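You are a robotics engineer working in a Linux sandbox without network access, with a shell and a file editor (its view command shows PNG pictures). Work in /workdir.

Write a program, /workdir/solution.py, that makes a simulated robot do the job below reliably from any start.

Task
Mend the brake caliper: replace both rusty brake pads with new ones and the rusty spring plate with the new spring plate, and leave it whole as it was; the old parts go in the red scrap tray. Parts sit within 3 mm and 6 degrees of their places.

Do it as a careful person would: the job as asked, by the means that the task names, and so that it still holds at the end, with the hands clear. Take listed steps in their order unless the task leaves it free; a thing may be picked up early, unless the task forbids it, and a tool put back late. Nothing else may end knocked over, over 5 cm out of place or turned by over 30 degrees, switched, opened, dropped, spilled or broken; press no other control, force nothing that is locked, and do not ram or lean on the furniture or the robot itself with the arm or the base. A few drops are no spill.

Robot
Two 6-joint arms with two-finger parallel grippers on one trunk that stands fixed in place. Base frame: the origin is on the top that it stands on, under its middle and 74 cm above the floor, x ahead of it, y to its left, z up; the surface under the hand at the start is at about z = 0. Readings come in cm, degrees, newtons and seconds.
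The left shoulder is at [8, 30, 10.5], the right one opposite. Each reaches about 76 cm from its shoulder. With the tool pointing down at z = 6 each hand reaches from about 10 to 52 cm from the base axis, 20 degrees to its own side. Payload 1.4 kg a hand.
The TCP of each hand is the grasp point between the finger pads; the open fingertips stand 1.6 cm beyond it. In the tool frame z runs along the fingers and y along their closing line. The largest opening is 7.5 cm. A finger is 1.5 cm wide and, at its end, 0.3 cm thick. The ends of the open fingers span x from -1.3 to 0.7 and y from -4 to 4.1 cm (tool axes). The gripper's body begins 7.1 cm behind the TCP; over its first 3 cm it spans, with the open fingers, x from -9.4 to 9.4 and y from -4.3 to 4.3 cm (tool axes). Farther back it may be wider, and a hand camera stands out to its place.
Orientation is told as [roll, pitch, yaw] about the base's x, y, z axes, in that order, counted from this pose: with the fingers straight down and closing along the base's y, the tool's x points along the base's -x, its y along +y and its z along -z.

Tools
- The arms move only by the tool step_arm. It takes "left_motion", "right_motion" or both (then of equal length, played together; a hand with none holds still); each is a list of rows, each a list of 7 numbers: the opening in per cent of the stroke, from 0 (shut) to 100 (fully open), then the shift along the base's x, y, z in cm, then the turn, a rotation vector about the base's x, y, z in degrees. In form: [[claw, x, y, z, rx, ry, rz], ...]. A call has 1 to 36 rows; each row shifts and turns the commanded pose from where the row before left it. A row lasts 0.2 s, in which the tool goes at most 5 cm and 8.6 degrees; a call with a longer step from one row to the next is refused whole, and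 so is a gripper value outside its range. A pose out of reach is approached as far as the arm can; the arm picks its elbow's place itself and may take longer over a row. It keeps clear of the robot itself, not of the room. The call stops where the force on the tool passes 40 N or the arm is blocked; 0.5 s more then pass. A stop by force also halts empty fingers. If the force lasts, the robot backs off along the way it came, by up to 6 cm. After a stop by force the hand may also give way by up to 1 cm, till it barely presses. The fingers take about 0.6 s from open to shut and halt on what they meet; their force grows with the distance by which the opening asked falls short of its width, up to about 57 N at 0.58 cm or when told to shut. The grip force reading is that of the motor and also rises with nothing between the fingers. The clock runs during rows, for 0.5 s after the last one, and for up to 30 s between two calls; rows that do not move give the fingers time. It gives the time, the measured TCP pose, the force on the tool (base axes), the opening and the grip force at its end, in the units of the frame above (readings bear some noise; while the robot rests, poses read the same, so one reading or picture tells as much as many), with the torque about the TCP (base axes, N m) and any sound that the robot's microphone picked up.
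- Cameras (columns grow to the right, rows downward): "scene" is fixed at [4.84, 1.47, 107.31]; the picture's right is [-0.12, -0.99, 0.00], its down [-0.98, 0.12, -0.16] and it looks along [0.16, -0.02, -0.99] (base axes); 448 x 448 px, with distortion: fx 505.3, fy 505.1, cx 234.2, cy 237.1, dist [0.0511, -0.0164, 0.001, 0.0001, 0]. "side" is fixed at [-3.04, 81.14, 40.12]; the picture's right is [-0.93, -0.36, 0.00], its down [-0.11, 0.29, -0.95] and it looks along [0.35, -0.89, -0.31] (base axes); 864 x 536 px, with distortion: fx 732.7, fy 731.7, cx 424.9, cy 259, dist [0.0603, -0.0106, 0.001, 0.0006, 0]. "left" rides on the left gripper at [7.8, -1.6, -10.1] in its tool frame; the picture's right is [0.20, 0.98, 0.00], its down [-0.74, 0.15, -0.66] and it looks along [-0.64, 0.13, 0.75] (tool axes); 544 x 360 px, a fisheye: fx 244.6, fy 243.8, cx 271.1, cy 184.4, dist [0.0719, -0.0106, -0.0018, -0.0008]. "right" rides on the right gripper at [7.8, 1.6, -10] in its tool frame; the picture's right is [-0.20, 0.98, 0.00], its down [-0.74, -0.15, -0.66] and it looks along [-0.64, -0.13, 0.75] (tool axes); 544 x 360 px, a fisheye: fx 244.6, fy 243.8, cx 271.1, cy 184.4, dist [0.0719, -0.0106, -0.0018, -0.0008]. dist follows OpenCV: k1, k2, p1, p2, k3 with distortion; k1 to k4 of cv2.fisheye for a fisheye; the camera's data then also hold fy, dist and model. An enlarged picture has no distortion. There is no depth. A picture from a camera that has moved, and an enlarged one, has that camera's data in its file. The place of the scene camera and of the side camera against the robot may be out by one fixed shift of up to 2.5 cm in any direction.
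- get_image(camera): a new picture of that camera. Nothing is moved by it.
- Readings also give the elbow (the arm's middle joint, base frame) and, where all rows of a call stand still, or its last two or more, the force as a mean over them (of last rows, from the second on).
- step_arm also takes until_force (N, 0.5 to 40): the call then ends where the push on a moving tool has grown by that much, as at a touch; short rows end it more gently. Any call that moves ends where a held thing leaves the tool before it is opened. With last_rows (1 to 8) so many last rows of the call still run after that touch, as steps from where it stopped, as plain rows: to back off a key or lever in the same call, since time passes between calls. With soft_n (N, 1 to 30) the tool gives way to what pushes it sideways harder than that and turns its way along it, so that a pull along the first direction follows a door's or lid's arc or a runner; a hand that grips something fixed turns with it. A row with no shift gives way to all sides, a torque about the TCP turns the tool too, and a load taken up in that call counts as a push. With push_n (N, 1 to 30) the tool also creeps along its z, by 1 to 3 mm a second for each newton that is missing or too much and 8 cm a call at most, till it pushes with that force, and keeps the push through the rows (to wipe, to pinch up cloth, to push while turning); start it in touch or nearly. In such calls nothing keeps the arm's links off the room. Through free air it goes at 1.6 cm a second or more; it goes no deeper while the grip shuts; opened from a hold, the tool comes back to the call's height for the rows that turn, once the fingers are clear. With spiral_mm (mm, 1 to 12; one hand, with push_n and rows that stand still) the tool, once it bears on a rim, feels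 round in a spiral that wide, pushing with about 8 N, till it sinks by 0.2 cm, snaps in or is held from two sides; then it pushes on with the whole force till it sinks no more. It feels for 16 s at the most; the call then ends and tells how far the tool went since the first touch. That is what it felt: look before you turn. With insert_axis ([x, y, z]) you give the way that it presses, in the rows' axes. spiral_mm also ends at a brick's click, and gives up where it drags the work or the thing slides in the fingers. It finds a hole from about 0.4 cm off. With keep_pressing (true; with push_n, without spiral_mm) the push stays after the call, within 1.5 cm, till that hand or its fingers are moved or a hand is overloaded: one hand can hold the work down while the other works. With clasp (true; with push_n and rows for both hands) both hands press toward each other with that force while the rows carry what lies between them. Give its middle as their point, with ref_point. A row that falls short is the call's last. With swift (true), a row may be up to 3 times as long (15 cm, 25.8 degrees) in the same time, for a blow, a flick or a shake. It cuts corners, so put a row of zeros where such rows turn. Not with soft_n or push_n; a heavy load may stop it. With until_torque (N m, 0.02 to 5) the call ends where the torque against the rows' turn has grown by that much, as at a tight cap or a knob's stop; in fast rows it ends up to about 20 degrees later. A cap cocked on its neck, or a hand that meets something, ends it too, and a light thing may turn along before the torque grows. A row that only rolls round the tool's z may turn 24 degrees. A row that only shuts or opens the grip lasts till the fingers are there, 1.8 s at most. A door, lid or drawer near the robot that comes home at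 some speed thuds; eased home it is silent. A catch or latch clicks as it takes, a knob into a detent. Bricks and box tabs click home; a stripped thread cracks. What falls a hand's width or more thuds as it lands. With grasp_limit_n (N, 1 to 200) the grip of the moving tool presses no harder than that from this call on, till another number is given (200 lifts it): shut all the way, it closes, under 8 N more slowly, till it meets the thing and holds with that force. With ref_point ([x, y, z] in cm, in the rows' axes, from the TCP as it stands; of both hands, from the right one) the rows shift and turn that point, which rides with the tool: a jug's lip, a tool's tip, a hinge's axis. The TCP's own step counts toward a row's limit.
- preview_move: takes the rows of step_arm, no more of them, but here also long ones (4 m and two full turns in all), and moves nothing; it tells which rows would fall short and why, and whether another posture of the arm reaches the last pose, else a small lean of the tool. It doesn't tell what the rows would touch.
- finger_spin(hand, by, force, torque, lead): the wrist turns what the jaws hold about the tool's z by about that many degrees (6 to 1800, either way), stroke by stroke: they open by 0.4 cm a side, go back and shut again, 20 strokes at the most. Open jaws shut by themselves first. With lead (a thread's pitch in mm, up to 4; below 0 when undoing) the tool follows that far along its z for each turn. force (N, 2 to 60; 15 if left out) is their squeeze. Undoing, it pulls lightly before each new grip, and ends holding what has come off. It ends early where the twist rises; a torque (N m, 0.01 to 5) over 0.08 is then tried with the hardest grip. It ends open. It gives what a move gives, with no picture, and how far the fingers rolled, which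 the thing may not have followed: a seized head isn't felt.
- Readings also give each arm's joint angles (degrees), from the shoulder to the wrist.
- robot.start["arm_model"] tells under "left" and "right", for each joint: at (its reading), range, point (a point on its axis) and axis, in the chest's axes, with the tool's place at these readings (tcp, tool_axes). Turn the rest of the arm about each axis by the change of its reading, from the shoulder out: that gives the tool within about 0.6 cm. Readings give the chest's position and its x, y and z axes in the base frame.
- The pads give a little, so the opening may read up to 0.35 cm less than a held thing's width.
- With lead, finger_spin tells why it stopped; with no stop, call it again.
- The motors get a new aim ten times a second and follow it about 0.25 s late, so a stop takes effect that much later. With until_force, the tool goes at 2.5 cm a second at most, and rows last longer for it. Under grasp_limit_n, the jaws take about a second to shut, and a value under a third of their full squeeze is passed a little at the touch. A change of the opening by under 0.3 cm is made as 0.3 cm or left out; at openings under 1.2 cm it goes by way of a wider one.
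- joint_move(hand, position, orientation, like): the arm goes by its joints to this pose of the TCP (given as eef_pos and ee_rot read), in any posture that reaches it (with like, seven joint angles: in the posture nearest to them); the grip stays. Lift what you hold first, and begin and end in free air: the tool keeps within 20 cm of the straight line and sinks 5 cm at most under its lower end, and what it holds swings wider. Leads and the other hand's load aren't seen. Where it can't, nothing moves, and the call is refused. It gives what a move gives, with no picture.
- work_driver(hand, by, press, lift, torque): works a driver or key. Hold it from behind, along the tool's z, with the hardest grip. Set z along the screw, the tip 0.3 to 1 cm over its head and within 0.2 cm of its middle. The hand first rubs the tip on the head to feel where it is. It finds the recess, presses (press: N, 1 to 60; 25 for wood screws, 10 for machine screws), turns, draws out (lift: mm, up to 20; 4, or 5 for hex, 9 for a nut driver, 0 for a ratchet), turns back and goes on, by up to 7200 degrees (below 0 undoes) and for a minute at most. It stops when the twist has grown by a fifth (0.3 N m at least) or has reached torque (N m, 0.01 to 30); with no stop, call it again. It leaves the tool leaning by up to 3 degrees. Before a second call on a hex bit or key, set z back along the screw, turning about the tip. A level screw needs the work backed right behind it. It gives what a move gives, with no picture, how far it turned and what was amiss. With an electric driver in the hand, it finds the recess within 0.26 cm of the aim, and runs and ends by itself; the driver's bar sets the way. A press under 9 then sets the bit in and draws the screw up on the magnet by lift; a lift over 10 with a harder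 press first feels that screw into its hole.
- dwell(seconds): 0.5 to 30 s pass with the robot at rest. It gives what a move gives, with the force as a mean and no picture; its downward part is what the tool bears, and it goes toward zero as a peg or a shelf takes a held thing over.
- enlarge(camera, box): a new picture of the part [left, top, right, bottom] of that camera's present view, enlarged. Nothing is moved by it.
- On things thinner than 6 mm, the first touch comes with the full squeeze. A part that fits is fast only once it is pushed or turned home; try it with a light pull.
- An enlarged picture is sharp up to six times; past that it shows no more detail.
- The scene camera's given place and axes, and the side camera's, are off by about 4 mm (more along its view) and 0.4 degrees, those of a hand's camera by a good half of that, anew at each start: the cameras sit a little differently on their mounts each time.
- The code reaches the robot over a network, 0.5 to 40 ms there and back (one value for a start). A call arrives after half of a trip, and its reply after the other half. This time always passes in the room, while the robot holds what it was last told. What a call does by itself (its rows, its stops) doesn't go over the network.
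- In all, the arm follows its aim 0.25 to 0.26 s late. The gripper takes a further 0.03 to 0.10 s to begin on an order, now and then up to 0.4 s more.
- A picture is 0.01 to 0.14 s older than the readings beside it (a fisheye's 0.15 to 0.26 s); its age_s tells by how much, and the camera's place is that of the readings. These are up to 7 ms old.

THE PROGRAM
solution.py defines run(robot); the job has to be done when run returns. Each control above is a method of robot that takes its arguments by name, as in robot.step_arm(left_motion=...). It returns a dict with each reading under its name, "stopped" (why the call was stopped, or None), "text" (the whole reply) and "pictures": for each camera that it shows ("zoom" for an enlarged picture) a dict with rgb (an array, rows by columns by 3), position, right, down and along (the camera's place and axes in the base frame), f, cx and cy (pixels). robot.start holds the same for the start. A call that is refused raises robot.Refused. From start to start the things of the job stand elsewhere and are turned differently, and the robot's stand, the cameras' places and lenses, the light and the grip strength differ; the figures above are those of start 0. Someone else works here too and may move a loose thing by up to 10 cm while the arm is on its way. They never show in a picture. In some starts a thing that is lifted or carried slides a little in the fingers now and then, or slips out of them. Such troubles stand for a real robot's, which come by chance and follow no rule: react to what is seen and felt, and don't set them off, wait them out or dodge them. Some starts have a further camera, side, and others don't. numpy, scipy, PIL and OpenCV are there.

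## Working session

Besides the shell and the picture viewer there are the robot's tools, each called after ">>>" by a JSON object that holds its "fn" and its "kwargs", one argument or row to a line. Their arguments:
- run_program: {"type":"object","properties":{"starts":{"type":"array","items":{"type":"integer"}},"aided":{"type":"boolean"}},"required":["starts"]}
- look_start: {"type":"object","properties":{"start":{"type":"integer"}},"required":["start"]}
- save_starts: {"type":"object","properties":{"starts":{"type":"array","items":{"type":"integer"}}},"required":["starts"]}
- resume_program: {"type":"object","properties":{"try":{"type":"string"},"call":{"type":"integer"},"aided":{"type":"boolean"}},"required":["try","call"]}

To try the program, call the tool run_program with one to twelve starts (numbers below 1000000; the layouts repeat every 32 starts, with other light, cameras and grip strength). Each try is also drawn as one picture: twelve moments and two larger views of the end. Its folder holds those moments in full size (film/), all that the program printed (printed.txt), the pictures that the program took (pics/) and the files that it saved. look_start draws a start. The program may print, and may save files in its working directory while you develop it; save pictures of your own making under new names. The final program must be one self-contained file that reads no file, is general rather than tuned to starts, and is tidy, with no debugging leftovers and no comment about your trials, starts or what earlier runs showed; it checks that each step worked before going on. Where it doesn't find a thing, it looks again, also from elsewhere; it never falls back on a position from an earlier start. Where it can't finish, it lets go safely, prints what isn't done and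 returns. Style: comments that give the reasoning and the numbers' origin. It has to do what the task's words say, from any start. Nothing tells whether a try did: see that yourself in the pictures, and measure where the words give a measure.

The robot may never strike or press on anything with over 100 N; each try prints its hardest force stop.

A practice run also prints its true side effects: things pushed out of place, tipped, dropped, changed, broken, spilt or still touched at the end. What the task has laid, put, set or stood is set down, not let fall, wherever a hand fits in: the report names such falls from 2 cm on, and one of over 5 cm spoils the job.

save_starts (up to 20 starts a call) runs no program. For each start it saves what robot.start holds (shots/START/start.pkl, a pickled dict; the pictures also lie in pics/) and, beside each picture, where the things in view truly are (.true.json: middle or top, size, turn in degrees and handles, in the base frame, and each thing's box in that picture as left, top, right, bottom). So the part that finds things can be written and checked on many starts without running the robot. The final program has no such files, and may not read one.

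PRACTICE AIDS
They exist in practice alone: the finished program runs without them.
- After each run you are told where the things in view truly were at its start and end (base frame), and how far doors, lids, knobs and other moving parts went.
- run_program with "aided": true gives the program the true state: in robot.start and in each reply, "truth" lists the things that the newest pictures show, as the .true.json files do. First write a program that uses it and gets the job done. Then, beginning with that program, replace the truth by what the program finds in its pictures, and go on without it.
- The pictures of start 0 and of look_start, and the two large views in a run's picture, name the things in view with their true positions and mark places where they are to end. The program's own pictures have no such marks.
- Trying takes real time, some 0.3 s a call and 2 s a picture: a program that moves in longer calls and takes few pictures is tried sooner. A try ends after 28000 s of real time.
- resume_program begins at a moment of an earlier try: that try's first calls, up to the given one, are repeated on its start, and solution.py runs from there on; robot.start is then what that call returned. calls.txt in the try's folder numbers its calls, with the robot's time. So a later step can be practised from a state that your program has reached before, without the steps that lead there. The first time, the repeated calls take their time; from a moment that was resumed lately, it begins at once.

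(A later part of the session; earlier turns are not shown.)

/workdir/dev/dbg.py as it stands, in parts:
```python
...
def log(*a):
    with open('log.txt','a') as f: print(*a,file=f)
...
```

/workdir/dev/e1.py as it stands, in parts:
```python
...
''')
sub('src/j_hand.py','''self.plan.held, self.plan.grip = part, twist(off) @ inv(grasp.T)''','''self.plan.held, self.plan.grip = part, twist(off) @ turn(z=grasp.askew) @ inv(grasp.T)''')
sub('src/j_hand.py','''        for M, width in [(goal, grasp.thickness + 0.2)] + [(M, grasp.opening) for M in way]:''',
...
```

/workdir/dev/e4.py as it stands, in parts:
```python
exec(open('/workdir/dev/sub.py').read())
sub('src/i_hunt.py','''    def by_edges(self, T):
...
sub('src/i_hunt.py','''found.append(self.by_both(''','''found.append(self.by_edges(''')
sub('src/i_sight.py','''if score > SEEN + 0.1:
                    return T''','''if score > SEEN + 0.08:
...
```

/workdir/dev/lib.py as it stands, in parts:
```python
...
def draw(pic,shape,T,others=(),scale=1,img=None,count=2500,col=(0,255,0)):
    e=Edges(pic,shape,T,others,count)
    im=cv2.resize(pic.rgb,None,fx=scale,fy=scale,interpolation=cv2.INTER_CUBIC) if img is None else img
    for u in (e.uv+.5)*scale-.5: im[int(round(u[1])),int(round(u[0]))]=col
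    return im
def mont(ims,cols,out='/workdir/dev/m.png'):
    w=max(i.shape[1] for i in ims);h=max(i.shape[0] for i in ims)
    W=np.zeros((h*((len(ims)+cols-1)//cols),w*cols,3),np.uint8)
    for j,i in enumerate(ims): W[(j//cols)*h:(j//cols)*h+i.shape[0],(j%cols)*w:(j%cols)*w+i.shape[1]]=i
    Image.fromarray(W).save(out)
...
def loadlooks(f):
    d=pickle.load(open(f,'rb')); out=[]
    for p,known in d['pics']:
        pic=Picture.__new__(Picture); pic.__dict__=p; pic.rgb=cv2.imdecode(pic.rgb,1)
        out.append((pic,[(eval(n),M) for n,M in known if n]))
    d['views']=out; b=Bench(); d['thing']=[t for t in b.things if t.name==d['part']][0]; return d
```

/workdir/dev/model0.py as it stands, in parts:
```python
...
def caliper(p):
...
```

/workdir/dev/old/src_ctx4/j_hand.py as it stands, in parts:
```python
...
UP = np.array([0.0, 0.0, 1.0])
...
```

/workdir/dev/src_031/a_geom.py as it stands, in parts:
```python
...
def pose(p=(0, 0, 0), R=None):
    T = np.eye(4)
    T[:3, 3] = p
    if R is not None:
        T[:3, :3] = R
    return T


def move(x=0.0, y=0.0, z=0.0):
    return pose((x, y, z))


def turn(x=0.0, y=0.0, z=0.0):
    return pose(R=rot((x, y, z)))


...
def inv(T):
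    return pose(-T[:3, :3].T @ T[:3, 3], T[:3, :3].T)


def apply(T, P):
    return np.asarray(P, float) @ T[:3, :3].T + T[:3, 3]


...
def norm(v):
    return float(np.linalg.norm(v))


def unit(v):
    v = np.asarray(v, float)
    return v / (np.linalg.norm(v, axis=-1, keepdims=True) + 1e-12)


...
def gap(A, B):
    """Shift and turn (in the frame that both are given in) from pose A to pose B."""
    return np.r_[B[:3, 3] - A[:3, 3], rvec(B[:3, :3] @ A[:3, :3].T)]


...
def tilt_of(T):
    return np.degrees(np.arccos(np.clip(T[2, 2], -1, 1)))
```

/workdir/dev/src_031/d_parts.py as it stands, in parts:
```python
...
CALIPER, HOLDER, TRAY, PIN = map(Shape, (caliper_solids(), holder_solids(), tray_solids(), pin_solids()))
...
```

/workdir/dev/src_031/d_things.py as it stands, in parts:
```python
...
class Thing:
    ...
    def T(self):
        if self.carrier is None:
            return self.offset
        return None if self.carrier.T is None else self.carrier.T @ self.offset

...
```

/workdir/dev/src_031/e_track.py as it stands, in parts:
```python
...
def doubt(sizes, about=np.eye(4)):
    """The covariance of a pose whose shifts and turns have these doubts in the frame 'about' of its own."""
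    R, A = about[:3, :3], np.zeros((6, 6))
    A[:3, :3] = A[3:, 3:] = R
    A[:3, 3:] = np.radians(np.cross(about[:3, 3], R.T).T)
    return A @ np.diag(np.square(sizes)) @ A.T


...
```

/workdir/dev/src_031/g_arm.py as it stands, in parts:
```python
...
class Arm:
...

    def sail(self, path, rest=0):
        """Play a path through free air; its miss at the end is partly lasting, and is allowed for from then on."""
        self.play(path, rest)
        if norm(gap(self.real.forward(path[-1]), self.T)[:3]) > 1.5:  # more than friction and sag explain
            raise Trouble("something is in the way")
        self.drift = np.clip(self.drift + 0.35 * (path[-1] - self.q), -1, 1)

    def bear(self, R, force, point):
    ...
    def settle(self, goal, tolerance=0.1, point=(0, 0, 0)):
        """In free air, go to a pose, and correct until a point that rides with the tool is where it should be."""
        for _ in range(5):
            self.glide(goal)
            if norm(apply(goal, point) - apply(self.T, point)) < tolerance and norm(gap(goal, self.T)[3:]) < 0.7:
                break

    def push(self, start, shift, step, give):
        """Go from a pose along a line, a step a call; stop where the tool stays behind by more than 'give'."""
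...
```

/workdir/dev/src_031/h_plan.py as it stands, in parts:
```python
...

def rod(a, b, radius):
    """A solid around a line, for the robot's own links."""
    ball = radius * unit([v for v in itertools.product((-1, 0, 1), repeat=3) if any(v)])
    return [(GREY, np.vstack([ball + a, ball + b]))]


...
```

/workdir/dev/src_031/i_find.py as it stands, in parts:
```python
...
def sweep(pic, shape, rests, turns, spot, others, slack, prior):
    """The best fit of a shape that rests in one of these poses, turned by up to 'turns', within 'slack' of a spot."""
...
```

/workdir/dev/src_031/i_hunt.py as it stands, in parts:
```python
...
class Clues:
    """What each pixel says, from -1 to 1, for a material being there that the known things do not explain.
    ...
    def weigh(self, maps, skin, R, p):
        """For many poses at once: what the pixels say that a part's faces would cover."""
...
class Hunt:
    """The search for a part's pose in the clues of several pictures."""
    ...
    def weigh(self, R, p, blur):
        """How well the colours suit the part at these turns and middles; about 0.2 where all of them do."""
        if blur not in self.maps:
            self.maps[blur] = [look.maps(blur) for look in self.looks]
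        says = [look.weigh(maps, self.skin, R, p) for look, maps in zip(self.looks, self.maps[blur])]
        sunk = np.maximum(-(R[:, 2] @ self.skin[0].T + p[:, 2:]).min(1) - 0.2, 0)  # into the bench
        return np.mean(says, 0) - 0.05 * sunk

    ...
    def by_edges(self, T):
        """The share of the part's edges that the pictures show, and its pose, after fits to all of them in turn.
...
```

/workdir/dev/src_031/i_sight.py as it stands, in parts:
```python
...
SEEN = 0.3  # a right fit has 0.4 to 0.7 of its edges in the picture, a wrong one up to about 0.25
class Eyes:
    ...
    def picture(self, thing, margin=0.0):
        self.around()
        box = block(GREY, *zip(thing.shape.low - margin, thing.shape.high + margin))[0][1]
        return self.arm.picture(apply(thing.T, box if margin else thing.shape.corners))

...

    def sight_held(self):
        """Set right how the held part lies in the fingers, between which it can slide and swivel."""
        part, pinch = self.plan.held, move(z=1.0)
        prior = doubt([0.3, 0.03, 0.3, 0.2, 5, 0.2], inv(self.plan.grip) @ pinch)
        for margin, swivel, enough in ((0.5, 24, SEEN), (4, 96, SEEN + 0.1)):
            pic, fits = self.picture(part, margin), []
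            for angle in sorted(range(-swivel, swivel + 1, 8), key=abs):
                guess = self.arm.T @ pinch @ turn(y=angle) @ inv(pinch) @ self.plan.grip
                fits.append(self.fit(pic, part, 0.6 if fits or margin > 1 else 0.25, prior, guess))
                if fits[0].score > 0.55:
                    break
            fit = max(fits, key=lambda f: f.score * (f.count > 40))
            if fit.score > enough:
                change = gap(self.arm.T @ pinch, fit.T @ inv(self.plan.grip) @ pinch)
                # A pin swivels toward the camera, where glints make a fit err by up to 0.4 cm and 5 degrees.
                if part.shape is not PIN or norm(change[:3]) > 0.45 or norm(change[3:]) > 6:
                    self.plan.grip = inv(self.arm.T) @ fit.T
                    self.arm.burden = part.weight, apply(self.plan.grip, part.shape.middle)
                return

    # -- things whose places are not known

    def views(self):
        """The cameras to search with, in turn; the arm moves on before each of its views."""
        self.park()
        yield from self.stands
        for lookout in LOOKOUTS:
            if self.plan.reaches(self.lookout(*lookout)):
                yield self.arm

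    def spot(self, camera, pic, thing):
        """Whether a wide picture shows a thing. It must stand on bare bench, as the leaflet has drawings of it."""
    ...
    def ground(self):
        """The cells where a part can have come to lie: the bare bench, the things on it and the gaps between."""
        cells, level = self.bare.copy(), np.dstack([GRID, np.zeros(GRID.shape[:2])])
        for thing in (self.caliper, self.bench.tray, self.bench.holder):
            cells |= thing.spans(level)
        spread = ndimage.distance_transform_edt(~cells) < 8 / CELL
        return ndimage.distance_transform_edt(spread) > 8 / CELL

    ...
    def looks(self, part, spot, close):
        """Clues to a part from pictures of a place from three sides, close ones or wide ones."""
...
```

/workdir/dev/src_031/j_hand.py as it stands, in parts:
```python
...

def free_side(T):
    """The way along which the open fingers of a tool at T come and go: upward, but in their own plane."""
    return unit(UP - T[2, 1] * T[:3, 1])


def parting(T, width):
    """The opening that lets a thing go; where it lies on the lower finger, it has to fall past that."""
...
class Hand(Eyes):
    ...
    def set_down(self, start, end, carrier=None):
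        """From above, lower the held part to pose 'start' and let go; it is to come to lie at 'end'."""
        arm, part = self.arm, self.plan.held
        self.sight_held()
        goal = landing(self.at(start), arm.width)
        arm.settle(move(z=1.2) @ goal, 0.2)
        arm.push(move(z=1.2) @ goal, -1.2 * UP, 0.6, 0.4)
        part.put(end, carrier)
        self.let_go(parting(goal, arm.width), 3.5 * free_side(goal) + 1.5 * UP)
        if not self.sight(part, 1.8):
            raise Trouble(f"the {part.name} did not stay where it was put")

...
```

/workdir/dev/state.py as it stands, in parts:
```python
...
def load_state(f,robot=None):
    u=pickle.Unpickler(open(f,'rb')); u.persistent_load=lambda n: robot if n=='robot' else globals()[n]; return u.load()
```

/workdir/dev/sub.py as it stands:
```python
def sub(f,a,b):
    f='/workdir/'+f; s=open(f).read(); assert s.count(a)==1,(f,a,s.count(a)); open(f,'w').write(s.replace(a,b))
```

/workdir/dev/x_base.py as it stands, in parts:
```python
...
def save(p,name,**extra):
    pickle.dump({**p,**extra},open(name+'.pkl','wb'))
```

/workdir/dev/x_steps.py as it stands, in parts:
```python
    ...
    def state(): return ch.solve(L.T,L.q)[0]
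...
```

```bash
cd /workdir; cat > /tmp/e.py <<'E'
exec(open('/workdir/dev/sub.py').read())
s=open('src/i_sight.py').read()
a=s.index('    def sight_held(self):'); b=s.index('    # -- things whose places are not known')
s=s[:a]+'''    def sight_held(self):
        """Set right how the held part lies in the fingers, between which it can slide and swivel."""
        part, pinch = self.plan.held, move(z=1.0)
        prior = doubt([0.3, 0.03, 0.3, 0.2, 5, 0.2], inv(self.plan.grip) @ pinch)

        def best(pic, slides, angles, slack=0.6):
            guesses = [pose(-slide * free_side(self.arm.T)) @ self.arm.T @ pinch @ turn(y=angle) @ inv(pinch)
                       for slide in slides for angle in angles]
            return max((self.fit(pic, part, slack, prior, T @ self.plan.grip) for T in guesses), key=merit)

        def merit(fit):
            return fit.score * (fit.count > 40)

        pic = self.picture(part, 0.5)
        fit = best(pic, [0], [0], 0.25)
        if merit(fit) < 0.55:
            fit = max(fit, best(pic, [0], (-24, -16, -8, 8, 16, 24)), key=merit)
        if merit(fit) < 0.5 and part.shape is not PIN:  # a pin that had slid so far would be out of the fingers
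            slid = best(pic, (0.7, 1.4, 2.1), (-12, 0, 12))
            fit = slid if merit(slid) > merit(fit) + 0.03 else fit
        if merit(fit) < SEEN:
            fit = best(self.picture(part, 4), [0], range(-96, 97, 8))
            if merit(fit) < SEEN + 0.1:  # too little is seen to go by
                return
        change = gap(self.arm.T @ pinch, fit.T @ inv(self.plan.grip) @ pinch)
        # A pin swivels toward the camera, where glints make a fit err by up to 0.4 cm and 5 degrees.
        if part.shape is not PIN or norm(change[:3]) > 0.45 or norm(change[3:]) > 6:
            self.plan.grip = inv(self.arm.T) @ fit.T
            self.arm.burden = part.weight, apply(self.plan.grip, part.shape.middle)

'''+s[b:]
open('src/i_sight.py','w').write(s)
fs='''def free_side(T):
    """The way along which the open fingers of a tool at T come and go: upward, but in their own plane."""
    return unit(UP - T[2, 1] * T[:3, 1])


'''
sub('src/j_hand.py',fs,'')
sub('src/h_plan.py','def rod(a, b, radius):',fs+'def rod(a, b, radius):')
E
python3 /tmp/e.py; sed -n 70,140p dev/dbg.py; n=$(grep -n "44 N" runs/032_start205/log.txt | head -1 | cut -d: -f1); sed -n "$((n-16)),$((n+50))p" runs/032_start205/log.txt | cut -c1-200
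```

```text
            log('   ',who2[:9].ljust(9),who[:6].ljust(6),'H' if j.plan.held else 'T',p,'e',d[:3]@R,np.round(d[3:]@R,1),'f',np.round(self.force@R),'w',self.width,ex,'#%d'%DBG['calls'])
Arm.play=play
_learn=Arm.learn
def learn(self,pic,fit,m):
    ok=_learn(self,pic,fit,m)
    if not ok: log('  REJECTED')
    return ok
Arm.learn=learn
def _trouble(self,*a):
    Exception.__init__(self,*a); m='TROUBLE %s @%s #%d'%(a[0],','.join(x.name for x in traceback.extract_stack()[-5:-1]),DBG['calls']); log(m)
Trouble.__init__=_trouble
def _wrap(name):
    f=getattr(Job,name)
    def g(self,*a,**k):
        if name=='calibrate': DBG['job']=self
        log('=====',name,*[getattr(x,'name','') for x in a],'#%d'%DBG['calls'],'%.0fs'%(time.time()-DBG['t0']))
        r=f(self,*a,**k)
        if name in('seek','calibrate','relocate'): log('  ->',[(t.name,t.T[:3,3].round(1).tolist(),round(yaw_of(t.T))) for t in (a or [self.caliper]) if t.T is not None],[s.shift[:3,3].round(1).tolist() for s in self.stands])
        return r
    setattr(Job,name,g)
for _n in 'calibrate seek remove_pin scrap fit_pad fit_spring fit_pin withdraw relocate lay_down pick stand_back'.split(): _wrap(_n)
class _Counted:
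    def __init__(s,r): s.r=r; s.start=r.start; s.Refused=r.Refused
    def __getattr__(s,n):
        f=getattr(s.r,n)
        def g(**k):
            DBG['calls']+=1; r=f(**k)
            if r.get('truth'): DBG['truth']=r['truth']
            return r
        return g
_run=run
def run(robot): DBG['t0']=time.time(); _run(_Counted(robot))
_persist=Job.persist
def persist(self,step,part,*a):
    try: dump_state(self,'state_%03d.pkl'%DBG['calls'])
    except Exception as e: log('no state',repr(e))
    return _persist(self,step,part,*a)
Job.persist=persist

_sh=Eyes.sight_held
def sight_held(self):
    g=self.plan.grip@np.eye(4); _sh(self); P=move(z=1.)
    log('  grip change',gap(np.eye(4),inv(P)@self.plan.grip@inv(g)@P) if not np.allclose(g,self.plan.grip) else 'NOT SEEN')
Eyes.sight_held=sight_held
def truth_of(part):
    t=DBG.get('truth') or []; t=t['things'] if isinstance(t,dict) else t
    n={'pin':'pad pin','rusty pad':'rusty brake pad','new pad':'new blue brake pad'}.get(part.name,part.name)
    return [(x['centre'],x.get('yaw'),x.get('tilt')) for x in t if x['name']==n and 'centre' in x]
_looks=Eyes.looks
def looks(self,part,spot,close):
    t=time.time(); L=_looks(self,part,spot,close); DBG['n']+=1; n='L%03d_%s'%(DBG['n'],_NAMES[id(part.shape)]); DBG['L']=n,L; DBG['ag']=[]
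    pickle.dump(dict(pics=[(packpic(l.pic),[(_NAMES.get(id(s)),M) for s,M in l.known]) for l in L],spot=spot,close=close,part=part.name,T=part.T,seat=self.seat(part),truth=truth_of(part)),open(n+'.pkl','wb'))
    if L and not close: Image.fromarray(np.hstack([l.pic.rgb for l in L])).save(n+'.jpg',quality=80)
    log(' ',n,'close' if close else 'wide',spot,len(L),'truth',truth_of(part)); return L
Eyes.looks=looks
_best=Hunt.best
def best(self,spot,likely):
    t=time.time(); s,T2=_best(self,spot,likely); L,shape=self.looks,self.part.shape
    im=np.hstack([overlay(l.pic,shape,T2,l.known) for l in L]); cv2.putText(im,'%s %.2f'%(DBG['L'][0],s),(4,16),0,.6,(255,0,255),1); Image.fromarray(im).save(DBG['L'][0]+'.jpg',quality=85)
    d=unit([spot[:2].tolist()+[2]-l.pic.T[:3,3] if 0 else np.r_[spot[:2],2]-l.pic.T[:3,3] for l in L])
    log('     agree %.2f'%s,apply(T2,shape.middle),'up',T2[2,:3],'apart %.2f'%cdist(d,d).max(),'%.0fs'%(time.time()-t))
    return s,T2
Hunt.best=best
_hh=Hand.handhold
def handhold(self,part,wanted):
    t=time.time()
    try: T,g=_hh(self,part,wanted)
    except Trouble: dump_state(self,'noroom_%03d.pkl'%DBG['calls']); raise
    G=T@g.T
    log('  hold','wanted' if any(g is w for w in wanted) else 'makeshift',g.thickness,'tip',apply(g.T,(0,0,TIP)),'dir',g.T[:3,2],'world dir',G[:3,2],'x',G[:3,0],'%.0fs'%(time.time()-t)); return T,g
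Hand.handhold=handhold
  f110_NEW_PAD sight_held 0.25 686 [ 0.01  0.84 -0.4   5.86 -0.08  0.02]
  f111_NEW_PAD sight_held 0.30 529 [ 0.01 -0.15 -0.38 -0.89 -0.09  0.04]
  f112_NEW_PAD sight_held 0.30 532 [ 0.    0.7  -0.18  3.89 -0.04 -0.02]
  grip change NOT SEEN
===== lay_down  #407 700s
    reaches   travel H [  3.06 -18.3    2.99] e [-0.12 -0.31 -0.06] [-1.1  0.2 -0.2] f [4. 2. 0.] w 0.42  #408
  f113_NEW_PAD sight_held 0.20 686 [-0.01 -0.11 -0.11 -0.97  0.03 -0.02]
  f114_NEW_PAD sight_held 0.23 677 [-0.11 -0.6  -0.48 -1.44  0.21  0.04]
  f115_NEW_PAD sight_held 0.29 717 [-0.13  0.56 -0.51  3.84  0.18 -0.09]
  f116_NEW_PAD sight_held 0.24 544 [-0.   -0.2  -0.32 -1.05  0.   -0.04]
  grip change NOT SEEN
    settle    glide  H [  2.69 -18.29   1.64] e [-0.4  -0.32  0.4 ] [-1.   0.8 -0.1] f [-3. -2. 22.] w 0.42  #412
    settle    glide  H [  2.71 -18.28   1.6 ] e [-0.41 -0.32  0.36] [-0.9  0.6 -0. ] f [-3. -2. 26.] w 0.42  #413
    settle    glide  H [  2.68 -18.29   1.49] e [-0.39 -0.35  0.24] [-0.8  1.  -0. ] f [-3. -3. 27.] w 0.45  #414
    settle    glide  H [  2.65 -18.26   1.4 ] e [-0.46 -0.33  0.15] [-0.7  0.7  0.1] f [-3. -5. 27.] w 0.45  #415
    settle    glide  H [  2.65 -18.29   1.36] e [-0.44 -0.37  0.11] [-0.6  0.8 -0.2] f [-7. -4. 29.] w 0.45  #416
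   >> stops so far: 1, the hardest at 44 N
   >> stopped in row 1 (right hand): the force on the tool passed its limit at 44 N (the readings are from after the stop); the commanded pose is now the measured one
TROUBLE the move was stopped: stopped in row 1 (right hand): the force on the tool passed its limit at 44 N (the readings are from after the stop); the commanded pose is now the measured one @play,pla
    set_down  push   H [  2.93 -18.21   1.37] e [-0.29 -0.34  0.72] [-0.2 -0.1 -0.1] f [-5. -3. 12.] w 0.45  #417
===== withdraw #417 720s
   >> stops so far: 1, the hardest at 44 N
    withdraw  glide  H [  2.91 -18.22   1.24] e [-0.   -0.02 -0.13] [ 0.1  0.1 -0.1] f [-2. -1. 20.] w 0.45  #418
===== fit_pad new pad #418 722s
   >> stops so far: 1, the hardest at 44 N
  f117_NEW_PAD sight_held 0.26 728 [-0.1  -0.67  0.05 -3.56  0.23 -0.05]
  f118_NEW_PAD sight_held 0.31 697 [-0.06 -0.91 -0.19 -3.74  0.06  0.1 ]
  grip change [ 0.47  0.05  0.11 -0.07 -4.26 -0.09]
   >> stops so far: 1, the hardest at 44 N
    reaches   travel H [1.8  0.48 9.41] e [-0.09  0.49 -0.79] [-0.1  0.5  0.3] f [-5. -6. -8.] w 0.45  #421
   >> stops so far: 1, the hardest at 44 N
  f119_CALIPER sight_caliper 0.58 716 [ 0.09 -0.03 -0.01 -0.12 -0.   -0.16]
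  f120_NEW_PAD sight_held 0.36 720 [-0.02 -0.26  0.02 -1.04  0.11 -0.03]
  f121_NEW_PAD sight_held 0.40 690 [ 0.01 -1.03 -0.28 -4.5  -0.07 -0.01]
  grip change [ 0.49  0.    0.28  0.09 -3.5  -0.01]
TROUBLE a pose is out of reach @fit_pad,settle,glide,angles #424
===== withdraw #424 734s
   >> stops so far: 1, the hardest at 44 N
    withdraw  glide  H [1.73 0.65 8.64] e [ 0.    0.08 -0.35] [-0.1  0.2 -0. ] f [-2. -2. -2.] w 0.45  #425
   >> stops so far: 1, the hardest at 44 N
    withdraw  lift   H [1.63 0.81 8.66] e [-0.08 -0.25 -0.49] [-1.3  0.2 -0.3] f [3. 6. 1.] w 0.45  #426
   >> stops so far: 1, the hardest at 44 N
    withdraw  lift   H [1.75 0.94 9.3 ] e [ 0.03 -0.2  -0.35] [-0.8  0.1 -0.3] f [-5. -6. -8.] w 0.45  #427
===== fit_pad new pad #427 738s
   >> stops so far: 1, the hardest at 44 N
  f122_NEW_PAD sight_held 0.40 714 [ 0.01 -0.16 -0.12 -1.72 -0.08 -0.  ]
  f123_NEW_PAD sight_held 0.48 744 [ 0.02  0.25 -0.55  0.25 -0.1  -0.16]
  grip change [-0.02 -0.    0.59  0.14  7.75  0.12]
===== lay_down  #429 741s
   >> stops so far: 1, the hardest at 44 N
    reaches   travel H [  3.01 -18.03   2.65] e [-0.06 -0.13 -0.4 ] [-0.4  0.8 -0.3] f [3. 3. 1.] w 0.45  #430
   >> stops so far: 1, the hardest at 44 N
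  f124_NEW_PAD sight_held 0.46 758 [ 0.01  0.09 -0.27 -0.37  0.07  0.05]
  grip change [-0.04 -0.02  0.3  -0.08  0.37 -0.02]
   >> stops so far: 1, the hardest at 44 N
    settle    glide  H [  2.94 -17.94   0.99] e [-0.13 -0.04 -0.26] [-0.4  0.8 -0.2] f [ 4.  1. -1.] w 0.45  #433
   >> stops so far: 1, the hardest at 44 N
    settle    glide  H [  3.13 -17.86   1.06] e [-0.02 -0.02 -0.19] [-0.   0.3 -0.3] f [ 0.  2. -6.] w 0.45  #434
   >> stops so far: 1, the hardest at 44 N
    set_down  push   H [  3.1  -17.98   0.56] e [-0.06 -0.12 -0.09] [-0.1  0.2 -0. ] f [ 4.  3. -0.] w 0.45  #435
   >> stops so far: 1, the hardest at 44 N
    set_down  push   H [  3.02 -17.93   0.13] e [-0.18 -0.06  0.08] [-0.2  0.   0.2] f [-0. -2. 11.] w 0.45  #436
   >> stops so far: 1, the hardest at 44 N
   >> stops so far: 1, the hardest at 44 N
    let_go    glide  T [  3.27 -17.38  14.53] e [-0.04  0.07 -0.13] [ 0.2 -0.3  0.1] f [-3. -1. -4.] w 1.95  #438
   >> stops so far: 1, the hardest at 44 N
  f125_NEW_PAD sight 0.52 774 [-0.   -0.14  0.05 -0.01  0.35 -0.12]
```

```bash
cd /workdir; python3 - <<'E'
import re,glob,numpy as np
rows=[]
for f in glob.glob('runs/03[02]_start*/log.txt')+glob.glob('runs/026_start*/log.txt'):
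    for l in open(f):
        m=re.match(r'\s+(\w+)\s+(\w+)\s+[HT] .* f \[(.*?)\] w',l)
        if m: rows.append((m[1],m[2],np.array(m[3].split(),float),f,l.strip()[-6:]))
for who in ('settle','reaches','let_go','set_down'):
    F=np.array([r[2] for r in rows if r[0]==who]); n=np.linalg.norm(F,axis=1)
    print(who,len(F),np.percentile(n,[50,99,99.9,100]).round(1),np.percentile(F[:,2],[0,1,50,99,99.9,100]).round(1))
print([(r[2],r[3],r[4]) for r in rows if r[0]=='settle' and r[2][2]>11])
E
```

```text
settle 1686 [ 5.7 16.8 27.7 30.1] [-9.  -7.   0.5  4.  27.  29. ]
reaches 1127 [ 4.4 12.4 17.3 19.3] [-10.   -8.    2.    4.    5.9   7. ]
let_go 301 [ 5.7 12.2 12.8 12.8] [-5.  -5.  -3.   0.   2.4  3. ]
set_down 252 [ 2.4 12.2 30.6 36. ] [-4.  -2.   2.   9.5 29.2 35. ]
[(array([-0., -3., 20.]), 'runs/032_start193/log.txt', '  #336'), (array([ 1., -6., 24.]), 'runs/032_start193/log.txt', '  #337'), (array([  2., -10.,  24.]), 'runs/032_start193/log.txt', '  #338'), (array([ 1., -7., 25.]), 'runs/032_start193/log.txt', '  #339'), (array([  3., -10.,  26.]), 'runs/032_start193/log.txt', '  #340'), (array([-3., -2., 22.]), 'runs/032_start205/log.txt', '  #412'), (array([-3., -2., 26.]), 'runs/032_start205/log.txt', '  #413'), (array([-3., -3., 27.]), 'runs/032_start205/log.txt', '  #414'), (array([-3., -5., 27.]), 'runs/032_start205/log.txt', '  #415'), (array([-7., -4., 29.]), 'runs/032_start205/log.txt', '  #416')]
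```

```bash
cd /workdir; cat > /tmp/e.py <<'E'
exec(open('/workdir/dev/sub.py').read())
sub('src/g_arm.py','''    def sail(self, path, rest=0):''','''    def leans(self):
        """Whether the hand or its load rests on something; friction alone reads as up to 7 N upward."""
        return self.force[2] > 14

    def sail(self, path, rest=0):''')
sub('src/g_arm.py','''        self.drift = np.clip(self.drift + 0.35 * (path[-1] - self.q), -1, 1)
''','''        if not self.leans():
            self.drift = np.clip(self.drift + 0.35 * (path[-1] - self.q), -1, 1)
''')
sub('src/g_arm.py','''            if norm(apply(goal, point) - apply(self.T, point)) < tolerance and norm(gap(goal, self.T)[3:]) < 0.7:
                break
''','''            there = norm(apply(goal, point) - apply(self.T, point)) < tolerance and norm(gap(goal, self.T)[3:]) < 0.7
            if there or self.leans():
                break
''')
sub('src/j_hand.py','''        arm.push(move(z=1.2) @ goal, -1.2 * UP, 0.6, 0.4)
''','''        if not arm.leans():
            arm.push(move(z=1.2) @ goal, -1.2 * UP, 0.6, 0.4)
''')
E
python3 /tmp/e.py; cat dev/t15.py; ls runs/032_start202/L*.jpg | tr '\n' ' '; python3 - <<'E'
from PIL import Image
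fs=['runs/032_start202/L075_NEW_SPRING.jpg','runs/032_start202/L092_NEW_SPRING.jpg']
W=Image.new('RGB',(1632,1088))
for i,f in enumerate(fs): W.paste(Image.open('/workdir/'+f),(0,i*544))
W.save('/workdir/dev/m.png')
E
```

```text
exec(open('/workdir/dev/lib.py').read()); exec(open('/workdir/dev/state.py').read())
import re
for f in sys.argv[1:]:
    d=loadlooks(f); th=d['thing']; j=load_state(sorted(glob.glob(os.path.dirname(f)+'/state_*.pkl'))[0]); g=j.ground()
    if not d['truth'] or len(d['views'])<2 or not d['close']: continue
    spot=np.r_[d['spot'][:2], np.interp(norm(d['spot'][:2] - j.caliper.T[:2, 3]), (6, 16), (8, 2))]
    if min(norm(spot[:2]-c[:2]) for c,_,_ in d['truth'])>35: continue
    t=time.time(); H=Hunt([Clues(p,k,spot,g) for p,k in d['views']],th)
    err=lambda T:min(norm(apply(T,th.shape.middle)-c) for c,_,_ in d['truth'])
    s,T=H.best(spot,[d['T']]+[d['seat']@pose(x) for x in th.shifts()])
    m=H.weigh(T[None,:3,:3],(T@H.middle)[None,:3,3],.07)[0]
    print(f[-28:].ljust(28),len(H.looks),'truth at %2.0f'%min(norm(spot[:2]-c[:2]) for c,_,_ in d['truth']),'| %.2f m%.3f e%.1f'%(s,m,err(T)),'%.0fs'%(time.time()-t),flush=True)
runs/032_start202/L075_NEW_SPRING.jpg runs/032_start202/L077_NEW_SPRING.jpg runs/032_start202/L081_NEW_SPRING.jpg runs/032_start202/L084_NEW_SPRING.jpg runs/032_start202/L086_NEW_SPRING.jpg runs/032_start202/L089_NEW_SPRING.jpg runs/032_start202/L091_NEW_SPRING.jpg runs/032_start202/L092_NEW_SPRING.jpg runs/032_start202/L095_NEW_SPRING.jpg runs/032_start202/L097_NEW_SPRING.jpg runs/032_start202/L101_NEW_SPRING.jpg runs/032_start202/L104_NEW_SPRING.jpg runs/032_start202/L106_NEW_SPRING.jpg runs/032_start202/L108_NEW_SPRING.jpg runs/032_start202/L109_NEW_SPRING.jpg runs/032_start202/L112_NEW_SPRING.jpg runs/032_start202/L114_NEW_SPRING.jpg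 runs/032_start202/L117_NEW_SPRING.jpg runs/032_start202/L119_NEW_SPRING.jpg runs/032_start202/L123_NEW_SPRING.jpg runs/032_start202/L126_NEW_SPRING.jpg runs/032_start202/L127_NEW_SPRING.jpg runs/032_start202/L129_NEW_SPRING.jpg runs/032_start202/L132_NEW_SPRING.jpg runs/032_start202/L135_NEW_SPRING.jpg runs/032_start202/L137_NEW_SPRING.jpg runs/032_start202/L138_NEW_SPRING.jpg runs/032_start202/L141_NEW_SPRING.jpg runs/032_start202/L143_NEW_SPRING.jpg runs/032_start202/L146_NEW_SPRING.jpg runs/032_start202/L149_NEW_SPRING.jpg runs/032_start202/L151_NEW_SPRING.jpg runs/032_start202/L153_NEW_SPRING.jpg runs/032_start202/L157_NEW_SPRING.jpg runs/032_start202/L162_NEW_SPRING.jpg runs/032_start202/L166_NEW_SPRING.jpg runs/032_start202/L168_NEW_SPRING.jpg runs/032_start202/L172_NEW_SPRING.jpg runs/032_start202/L175_NEW_SPRING.jpg runs/032_start202/L177_NEW_SPRING.jpg runs/032_start202/L181_NEW_SPRING.jpg runs/032_start202/L183_NEW_SPRING.jpg runs/032_start202/L185_NEW_SPRING.jpg runs/032_start202/L187_NEW_SPRING.jpg runs/032_start202/L190_NEW_SPRING.jpg runs/032_start202/L192_NEW_SPRING.jpg runs/032_start202/L193_NEW_SPRING.jpg runs/032_start202/L196_NEW_SPRING.jpg runs/032_start202/L198_NEW_SPRING.jpg runs/032_start202/L202_NEW_SPRING.jpg runs/032_start202/L205_NEW_SPRING.jpg runs/032_start202/L208_NEW_SPRING.jpg runs/032_start202/L211_NEW_SPRING.jpg runs/032_start202/L213_NEW_SPRING.jpg runs/032_start202/L216_NEW_SPRING.jpg runs/032_start202/L218_NEW_SPRING.jpg runs/032_start202/L222_NEW_SPRING.jpg runs/032_start202/L223_NEW_SPRING.jpg runs/032_start202/L225_NEW_SPRING.jpg runs/032_start202/L226_NEW_SPRING.jpg runs/032_start202/L229_NEW_SPRING.jpg runs/032_start202/L231_NEW_SPRING.jpg 
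```

View /workdir/dev/m.png

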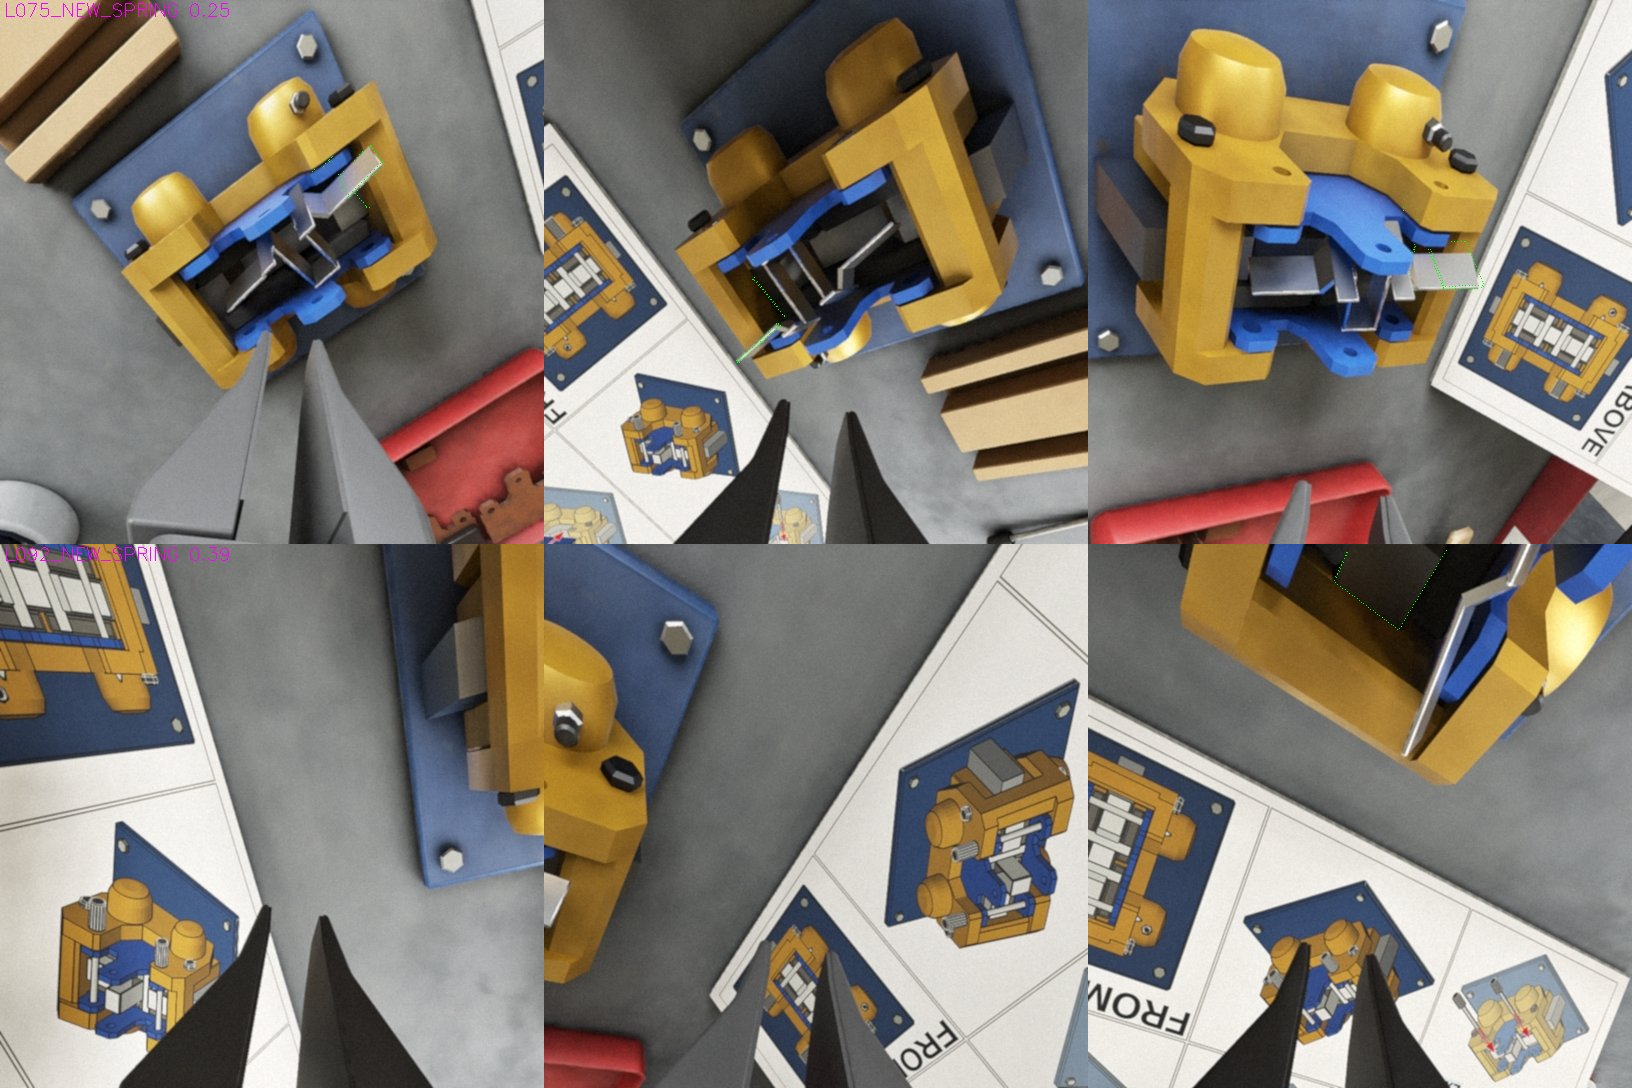

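```bash
cd /workdir; cat src/d_things.py; cat dev/state.py; grep -A1 "L[0-9]*_NEW_SPRING close \[3[0-9]" runs/032_start202/log.txt | cut -c1-150
```

```text
# ---------------------------------------------------------------------------
# How the things lie and how they are held
# ---------------------------------------------------------------------------

TIP = 1.6  # the fingertips stand this far beyond the TCP
STROKE = 7.5
UP = np.array([0.0, 0.0, 1.0])
# T is the tool's pose in the thing's frame; flaw ranks the hold among others, the firmest lowest;
# askew is the angle by which the thing is swung round as the fingers shut.
Grasp = collections.namedtuple("Grasp", "T thickness opening flaw askew", defaults=[0.0, 0.0])


def tool(p, yaw, lean=0.0):
    """A tool pose: the hand camera looks along 'yaw', and the fingers lean that way."""
    return pose(p, rot((0, 0, yaw)) @ rot((0, -lean, 0)) @ DOWN)


def grasps(point, depth, yaws, leans, thickness, opening):
    """Grasps from above, with the fingertips 'depth' beyond a point of the thing."""
    return [Grasp(tool(point, yaw, lean) @ move(z=depth - TIP), thickness, opening) for lean in leans for yaw in yaws]


def pinches(points, axis, thickness, depths, flaw):
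    """Grasps from all sides, with the fingers closing along an axis of the thing."""
    across = (turn(z=90), turn(), turn(x=90))[axis]
    return [Grasp(pose(point) @ across @ grasp.T, thickness, min(thickness + 1.6, STROKE), flaw - 0.3 * depth)
            for point in points for depth in depths
            for grasp in grasps((0, 0, 0), depth, (0, 180), range(0, 360, 15), thickness, None)]


def resting(shape, T, level=0.0):
    """Pose T, lifted or lowered until the shape touches that level."""
    return move(z=level - apply(T, shape.corners)[:, 2].min()) @ T


class Thing:
    """offset is its pose in its carrier, the thing that it sits in, or else on the bench; None while not known."""

    rests = [np.eye(4)]               # how it can lie, the handiest way first
    twins = [np.eye(4), turn(z=180)]  # the turns that leave it as it was

    def __init__(self, name, shape, colour, carrier=None, offset=None, seat=None):
        self.name, self.shape, self.colour, self.points = name, shape, colour, shape.outline(0.7)
        self.carrier, self.offset, self.seat = carrier, offset, seat
        self.trail = collections.deque(maxlen=3)  # the last poses that it was taken from or lost at
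        self.rests = [resting(shape, pose(-apply(T, shape.middle)) @ T) for T in self.rests]

    @property
    def T(self):
        if self.carrier is None:
            return self.offset
        return None if self.carrier.T is None else self.carrier.T @ self.offset

    def put(self, T, carrier=None):
        self.carrier, self.offset = carrier, T if carrier is None else inv(carrier.T) @ T

    def middle(self):
        return apply(self.T, self.shape.middle)

    def spans(self, P):
        """Whether points are within its outline on the bench."""
        return (np.abs(apply(inv(self.T), P)[..., :2]) < self.shape.high[:2]).all(-1)


class Part(Thing):
    """A thing that the hand takes.

    weight (N) is from the arm's sag. way_out is its straight way from its seat. 'proper' grasps suit
    the caliper; 'makeshift' ones serve to move it from where no proper one can be had. lays are the
    ways to set it down: a resting pose, and a tip about its y from which it settles into that.
    """

    def shifts(self):
        """From its seat along its way out, about a centimetre apart."""
        return np.linspace(0 * UP, self.way_out, int(norm(self.way_out)) + 1)

    def lay(self, rest, tip):
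        """Its pose as it is let go and as it comes to lie."""
        return resting(self.shape, self.rests[rest] @ turn(y=tip)), self.rests[rest]

    def settled(self, T, level):
        """Pose T, or the resting pose on that level if T is as near to one as a fit's error."""
        for rest, twin in itertools.product(self.rests, self.twins):
            M = flat(*apply(T, self.shape.middle)[:2], yaw_of(T @ inv(rest @ twin)), level) @ rest @ twin
            if norm(gap(M, T)[3:]) < 4 and abs(apply(T, self.shape.middle)[2] - apply(M, self.shape.middle)[2]) < 0.6:
                return M
        return T

    def alike(self, T, to):
        """Of the poses that look like T, the one that is turned most like 'to'."""
        return max((T @ twin for twin in self.twins), key=lambda M: np.trace(to[:3, :3].T @ M[:3, :3]))


class Pad(Part):
    weight, way_out = 2.5, 7.4 * UP
    rests, twins = [np.eye(4), turn(y=-90), turn(y=90)], [np.eye(4)]
    lays = [(0, 0)] + [(rest, tip) for tip in (0, 38, -38, 46, -46) for rest in (1, 2)]
    # On the faces of the tab, down to the height of the ears.
    proper = grasps((-0.25, 0, 6.6), 0, (90, -90), (20, 25, 15, 30, 10), PAD_PLATE, 2.4)
    # On the tab's faces and edges, on an ear, on plate and lining, across the lining, and across it all.
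    makeshift = (pinches([(-0.25, 0, 7.5)], 0, PAD_PLATE, (0.9,), 0)
                 + pinches([(-0.25, 0, 7.2)], 1, PAD_TAB, (0.9, 0.4, 0.15, -0.1), 0)
                 + pinches([(-0.25, y, 5.7) for y in (-3.8, 3.8)], 0, PAD_PLATE, (0.7,), 0.6)
                 + pinches([(-0.75, y, 2.2) for y in (-3.2, 0, 3.2)], 0, 1.5, (0.6,), 0.2)
                 + pinches([(-1.0, 0, 2.2)], 2, 4.4, (0.1,), 0.3)
                 + pinches([(-0.25, y, 3.3) for y in (-3.8, 3.8)], 2, 6.6, (0.6, 0.1), 0.8))


class Spring(Part):
    weight, way_out = 0.4, 2.4 * UP
    rests = [np.eye(4), turn(y=108), turn(x=148.4)]  # upright, on its side, on the handle and a wing's end
    lays = [(rest, tip) for rest in (0, 1) for tip in (0, 15, -15, 30, -30)] + [(2, 0)]
    # On the handle. At a lean near 18 degrees the flared fingers have room between the pads' tabs.
    proper = grasps((0, 0, 1.9), 0, (0, 180), (18, 22, 14), HANDLE_WIDTH, 2.8)
    # On the handle's sides and edges, on a wing's edges, and from the handle's top to the plate.
    makeshift = (pinches([(0, 0, 2.4)], 1, HANDLE_WIDTH, (0.5, 0), 0) + pinches([(0, 0, 2.4)], 0, 1.8, (0.5, 0), 0.3)
                 + pinches([(0, 3.7, 0.8)], 0, 1.8, (0.5, 0.2), 0.7)
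                 + pinches([(0, 0.6, HANDLE_HEIGHT / 2)], 2, HANDLE_HEIGHT, (0.5, 0), 1.2))


class Pin(Part):
    weight, way_out = 0.3, np.array([SHAFT, 0, 0])
    rests = [turn(y=-2.8)]  # on the rim of its head and the end of its shaft
    twins = [turn(x=roll) for roll in (0, 12, -12, 25, -25, 50, -50)]
    lays = [(0, tip) for tip in (0, 15, -15, 30, -30)]
    # On the head, with the shaft under the camera; the bench keeps the fingertips from going deeper.
    proper = grasps((1.4, 0, 0), 0.5, (0,), (7, 12), 2 * HEAD_RADIUS, 3.0)
    pulling = grasps((1.4, 0, 0), 0.9, (0,), (10, 15, 20), 2 * HEAD_RADIUS, 3.0)
    # On the head, on the shaft and, for narrow places, askew on the shaft.
    makeshift = (pinches([(1.1, 0, 0)], 1, 2 * HEAD_RADIUS, (0.5, 0.25), 0)
                 + pinches([(x, 0, 0) for x in (-1.5, -4, -6.5)], 1, 2 * SHAFT_RADIUS, (0.2,), 0.3)
                 + [g._replace(T=g.T @ turn(z=askew), flaw=1 + abs(askew) / 40, askew=askew)
                    for askew in (20, -20, 40, -40) for x in (-1.5, -4, -6.5)
                    for g in grasps((x, 0, 0), 0.2, (0, 180), (0, 15, -15), 2 * SHAFT_RADIUS, 2.0)])

    def alike(self, T, to):
        """It is round."""
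        y = unit(np.cross(to[:3, 2], T[:3, 0]))
        return pose(T[:3, 3], np.c_[T[:3, 0], y, np.cross(T[:3, 0], y)])


class Bench:
    """The things of the job; those that sit in no other have yet to be found."""

    def __init__(self):
        self.caliper, self.tray = Thing("caliper", CALIPER, YELLOW), Thing("tray", TRAY, RED)
        self.holder = Thing("pad holder", HOLDER, BLUE)
        self.pins = [Pin("pin", PIN, STEEL, self.caliper, T, T) for T in PIN_SEATS]
        self.old = [Spring("rusty spring plate", OLD_SPRING, RUST, self.caliper, SPRING_SEAT, SPRING_SEAT)]
        self.old += [Pad("rusty pad", OLD_PAD, RUST, self.caliper, T, T) for T in PAD_SEATS]
        self.pads = [Pad("new pad", NEW_PAD, BLUE, self.holder, *Ts) for Ts in zip(HOLDER_SEATS, PAD_SEATS)]
        self.spring = Spring("new spring plate", NEW_SPRING, STEEL, seat=SPRING_SEAT)
        self.things = [self.caliper, self.tray, self.holder, *self.pins, *self.old, *self.pads, self.spring]



# ---- development only: the job's state as a file
import pickle, types
class _P(pickle.Pickler):
    def persistent_id(s,o):
        if type(o).__name__ in('_Counted','Mock'): return 'robot'
        if isinstance(o,Shape):
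            for n in 'CALIPER HOLDER TRAY PIN OLD_PAD NEW_PAD OLD_SPRING NEW_SPRING PALM FOOT POLE'.split():
                if globals()[n] is o: return n
        if isinstance(o,type) and globals().get(o.__name__) is o: return o.__name__
    def reducer_override(s,o):
        if isinstance(o,Picture) and o.rgb is not None:
            c=copy.copy(o); c.rgb=None; c._features={}; return c.__reduce_ex__(2)
        return NotImplemented
def dump_state(job,f): _P(open(f,'wb'),2).dump(job)
def load_state(f,robot=None):
    u=pickle.Unpickler(open(f,'rb')); u.persistent_load=lambda n: robot if n=='robot' else globals()[n]; return u.load()
  L075_NEW_SPRING close [30.89  6.29 12.96] 3 truth [([32.3, 7.0, 9.1], 55.0, 106)]
     agree 0.25 [36.4   7.72  6.69] up [ 0.31  0.95 -0.1 ] apart 0.54 23s
--
  L095_NEW_SPRING close [30.3   6.26  9.05] 3 truth [([33.4, 6.5, 8.8], 85.0, 112)]
     agree 0.18 [36.32  6.32  6.6 ] up [-0.54  0.53  0.65] apart 0.53 25s
--
  L112_NEW_SPRING close [32. 34.] 3 truth [([33.4, 6.5, 8.8], 85.0, 112)]
     agree 0.19 [46.81 31.34  6.8 ] up [-0.14 -0.57 -0.81] apart 1.15 15s
--
  L117_NEW_SPRING close [32.88  6.37  9.05] 3 truth [([33.4, 6.5, 8.8], 85.0, 112)]
     agree 0.21 [27.23  6.6   6.07] up [-0.26  0.02  0.97] apart 0.53 24s
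--
  L127_NEW_SPRING close [37. -2.] 3 truth [([33.4, 6.5, 8.8], 85.0, 112)]
     agree 0.16 [34.51  8.21  9.28] up [0.1  0.91 0.41] apart 0.55 31s
--
  L135_NEW_SPRING close [32. 34.] 3 truth [([33.4, 6.5, 8.8], 85.0, 112)]
     agree 0.08 [29.77 35.53  1.67] up [0.34 0.26 0.9 ] apart 1.16 22s
--
  L141_NEW_SPRING close [36.73  8.19  2.31] 3 truth [([33.4, 6.5, 8.8], 85.0, 112)]
     agree 0.25 [46.71  0.64  7.16] up [ 0.4   0.81 -0.43] apart 0.57 20s
--
  L166_NEW_SPRING close [32.88  6.37  9.05] 3 truth [([33.4, 6.5, 8.8], 85.0, 112)]
     agree 0.20 [34.65  7.08  9.19] up [-0.61  0.79  0.08] apart 0.54 28s
--
  L185_NEW_SPRING close [32.88  6.37  9.05] 3 truth [([33.4, 6.5, 8.8], 85.0, 112)]
     agree 0.26 [29.44  6.9   7.51] up [ 0.09 -0.07  0.99] apart 0.57 27s
--
  L190_NEW_SPRING close [35.5 20. ] 3 truth [([33.4, 6.5, 8.8], 85.0, 112)]
     agree 0.31 [47.63  7.35 11.06] up [ 0.43  0.9  -0.01] apart 1.12 14s
--
  L196_NEW_SPRING close [30.24  6.32  9.18] 3 truth [([33.1, 6.5, 8.8], 75.0, 111)]
     agree 0.19 [33.77  7.94 10.45] up [-0.42  0.38  0.82] apart 0.54 29s
--
  L211_NEW_SPRING close [32. 36.] 3 truth [([33.1, 6.5, 8.8], 75.0, 111)]
     agree 0.09 [30.64 35.8   1.72] up [ 0.38 -0.07  0.92] apart 1.15 25s
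--
  L216_NEW_SPRING close [30.28  6.26  9.3 ] 3 truth [([33.2, 6.5, 8.8], 75.0, 111)]
     agree 0.18 [34.4   7.79  9.12] up [ 0.   -0.97  0.22] apart 0.54 29s
--
  L223_NEW_SPRING close [33.5 -4. ] 3 truth [([33.2, 6.5, 8.8], 75.0, 111)]
     agree 0.26 [32.15  6.95  6.11] up [0.29 0.12 0.95] apart 0.55 26s
--
  L229_NEW_SPRING close [32. 36.] 3 truth [([33.2, 6.5, 8.8], 75.0, 111)]
     agree 0.34 [38.83 27.63 18.81] up [ 0.8  -0.42  0.43] apart 1.17 15s
```

```bash
cd /workdir; cat > dev/t42.py <<'E'
exec(open('/workdir/dev/lib.py').read()); exec(open('/workdir/dev/state.py').read())
ims=[]
for f in sys.argv[1:]:
    d=loadlooks(f); th=d['thing']; j=load_state(sorted(glob.glob(os.path.dirname(f)+'/state_*.pkl'))[0]); g=j.ground()
    spot=np.r_[d['spot'][:2], np.interp(norm(d['spot'][:2] - j.caliper.T[:2, 3]), (6, 16), (8, 2))]
    H=Hunt([Clues(p,k,spot,g) for p,k in d['views']],th)
    err=lambda T:min(norm(apply(T,th.shape.middle)-c) for c,_,_ in d['truth'])
    out=[]; t=time.time(); best=(0,None)
    for look in H.looks:
        fit=sweep(look.pic,th.shape,[move(z=7)@r for r in th.rests],360,spot[:2],look.known,5,[1,1,1,8,8,8])
        s,T=H.by_edges(fit.T); m=H.weigh(T[None,:3,:3],(T@H.middle)[None,:3,3],.07)[0]
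        out.append('%.2f->%.2f m%.3f e%.1f t%.0f'%(fit.score,s,m,err(T),tilt_of(T))); best=max(best,(s,T),key=lambda x:x[0])
    print(f[-20:],out,'%.0fs'%(time.time()-t),flush=True)
    ims+=[draw(l.pic,th.shape,inv(l.pic.T)@best[1],[(s,inv(l.pic.T)@M) for s,M in l.known]) for l in H.looks[:1]]
mont(ims,3)
E
python3 dev/t42.py runs/032_start202/L{075,095,117,166,196,216}_NEW_SPRING.pkl
```

```text
/L075_NEW_SPRING.pkl ['0.25->0.06 m-0.046 e1.9 t6', '0.38->0.36 m-0.003 e1.1 t106', '0.29->0.36 m-0.003 e1.1 t106'] 12s
/L095_NEW_SPRING.pkl ['0.50->0.12 m-0.026 e0.7 t2', '0.49->0.40 m0.019 e0.9 t113', '0.44->0.39 m0.019 e0.9 t113'] 12s
/L117_NEW_SPRING.pkl ['0.35->0.10 m-0.030 e0.5 t7', '0.48->0.36 m0.006 e1.0 t113', '0.46->0.36 m0.006 e1.0 t113'] 12s
/L166_NEW_SPRING.pkl ['0.42->0.11 m-0.022 e0.5 t6', '0.48->0.38 m0.015 e0.9 t113', '0.45->0.38 m0.016 e0.9 t113'] 12s
/L196_NEW_SPRING.pkl ['0.49->0.40 m0.018 e0.9 t112', '0.51->0.40 m0.018 e1.0 t112', '0.23->0.05 m-0.056 e1.3 t3'] 12s
/L216_NEW_SPRING.pkl ['0.29->0.13 m-0.003 e2.1 t7', '0.43->0.40 m0.019 e1.0 t112', '0.23->0.11 m-0.025 e1.4 t107'] 12s
```

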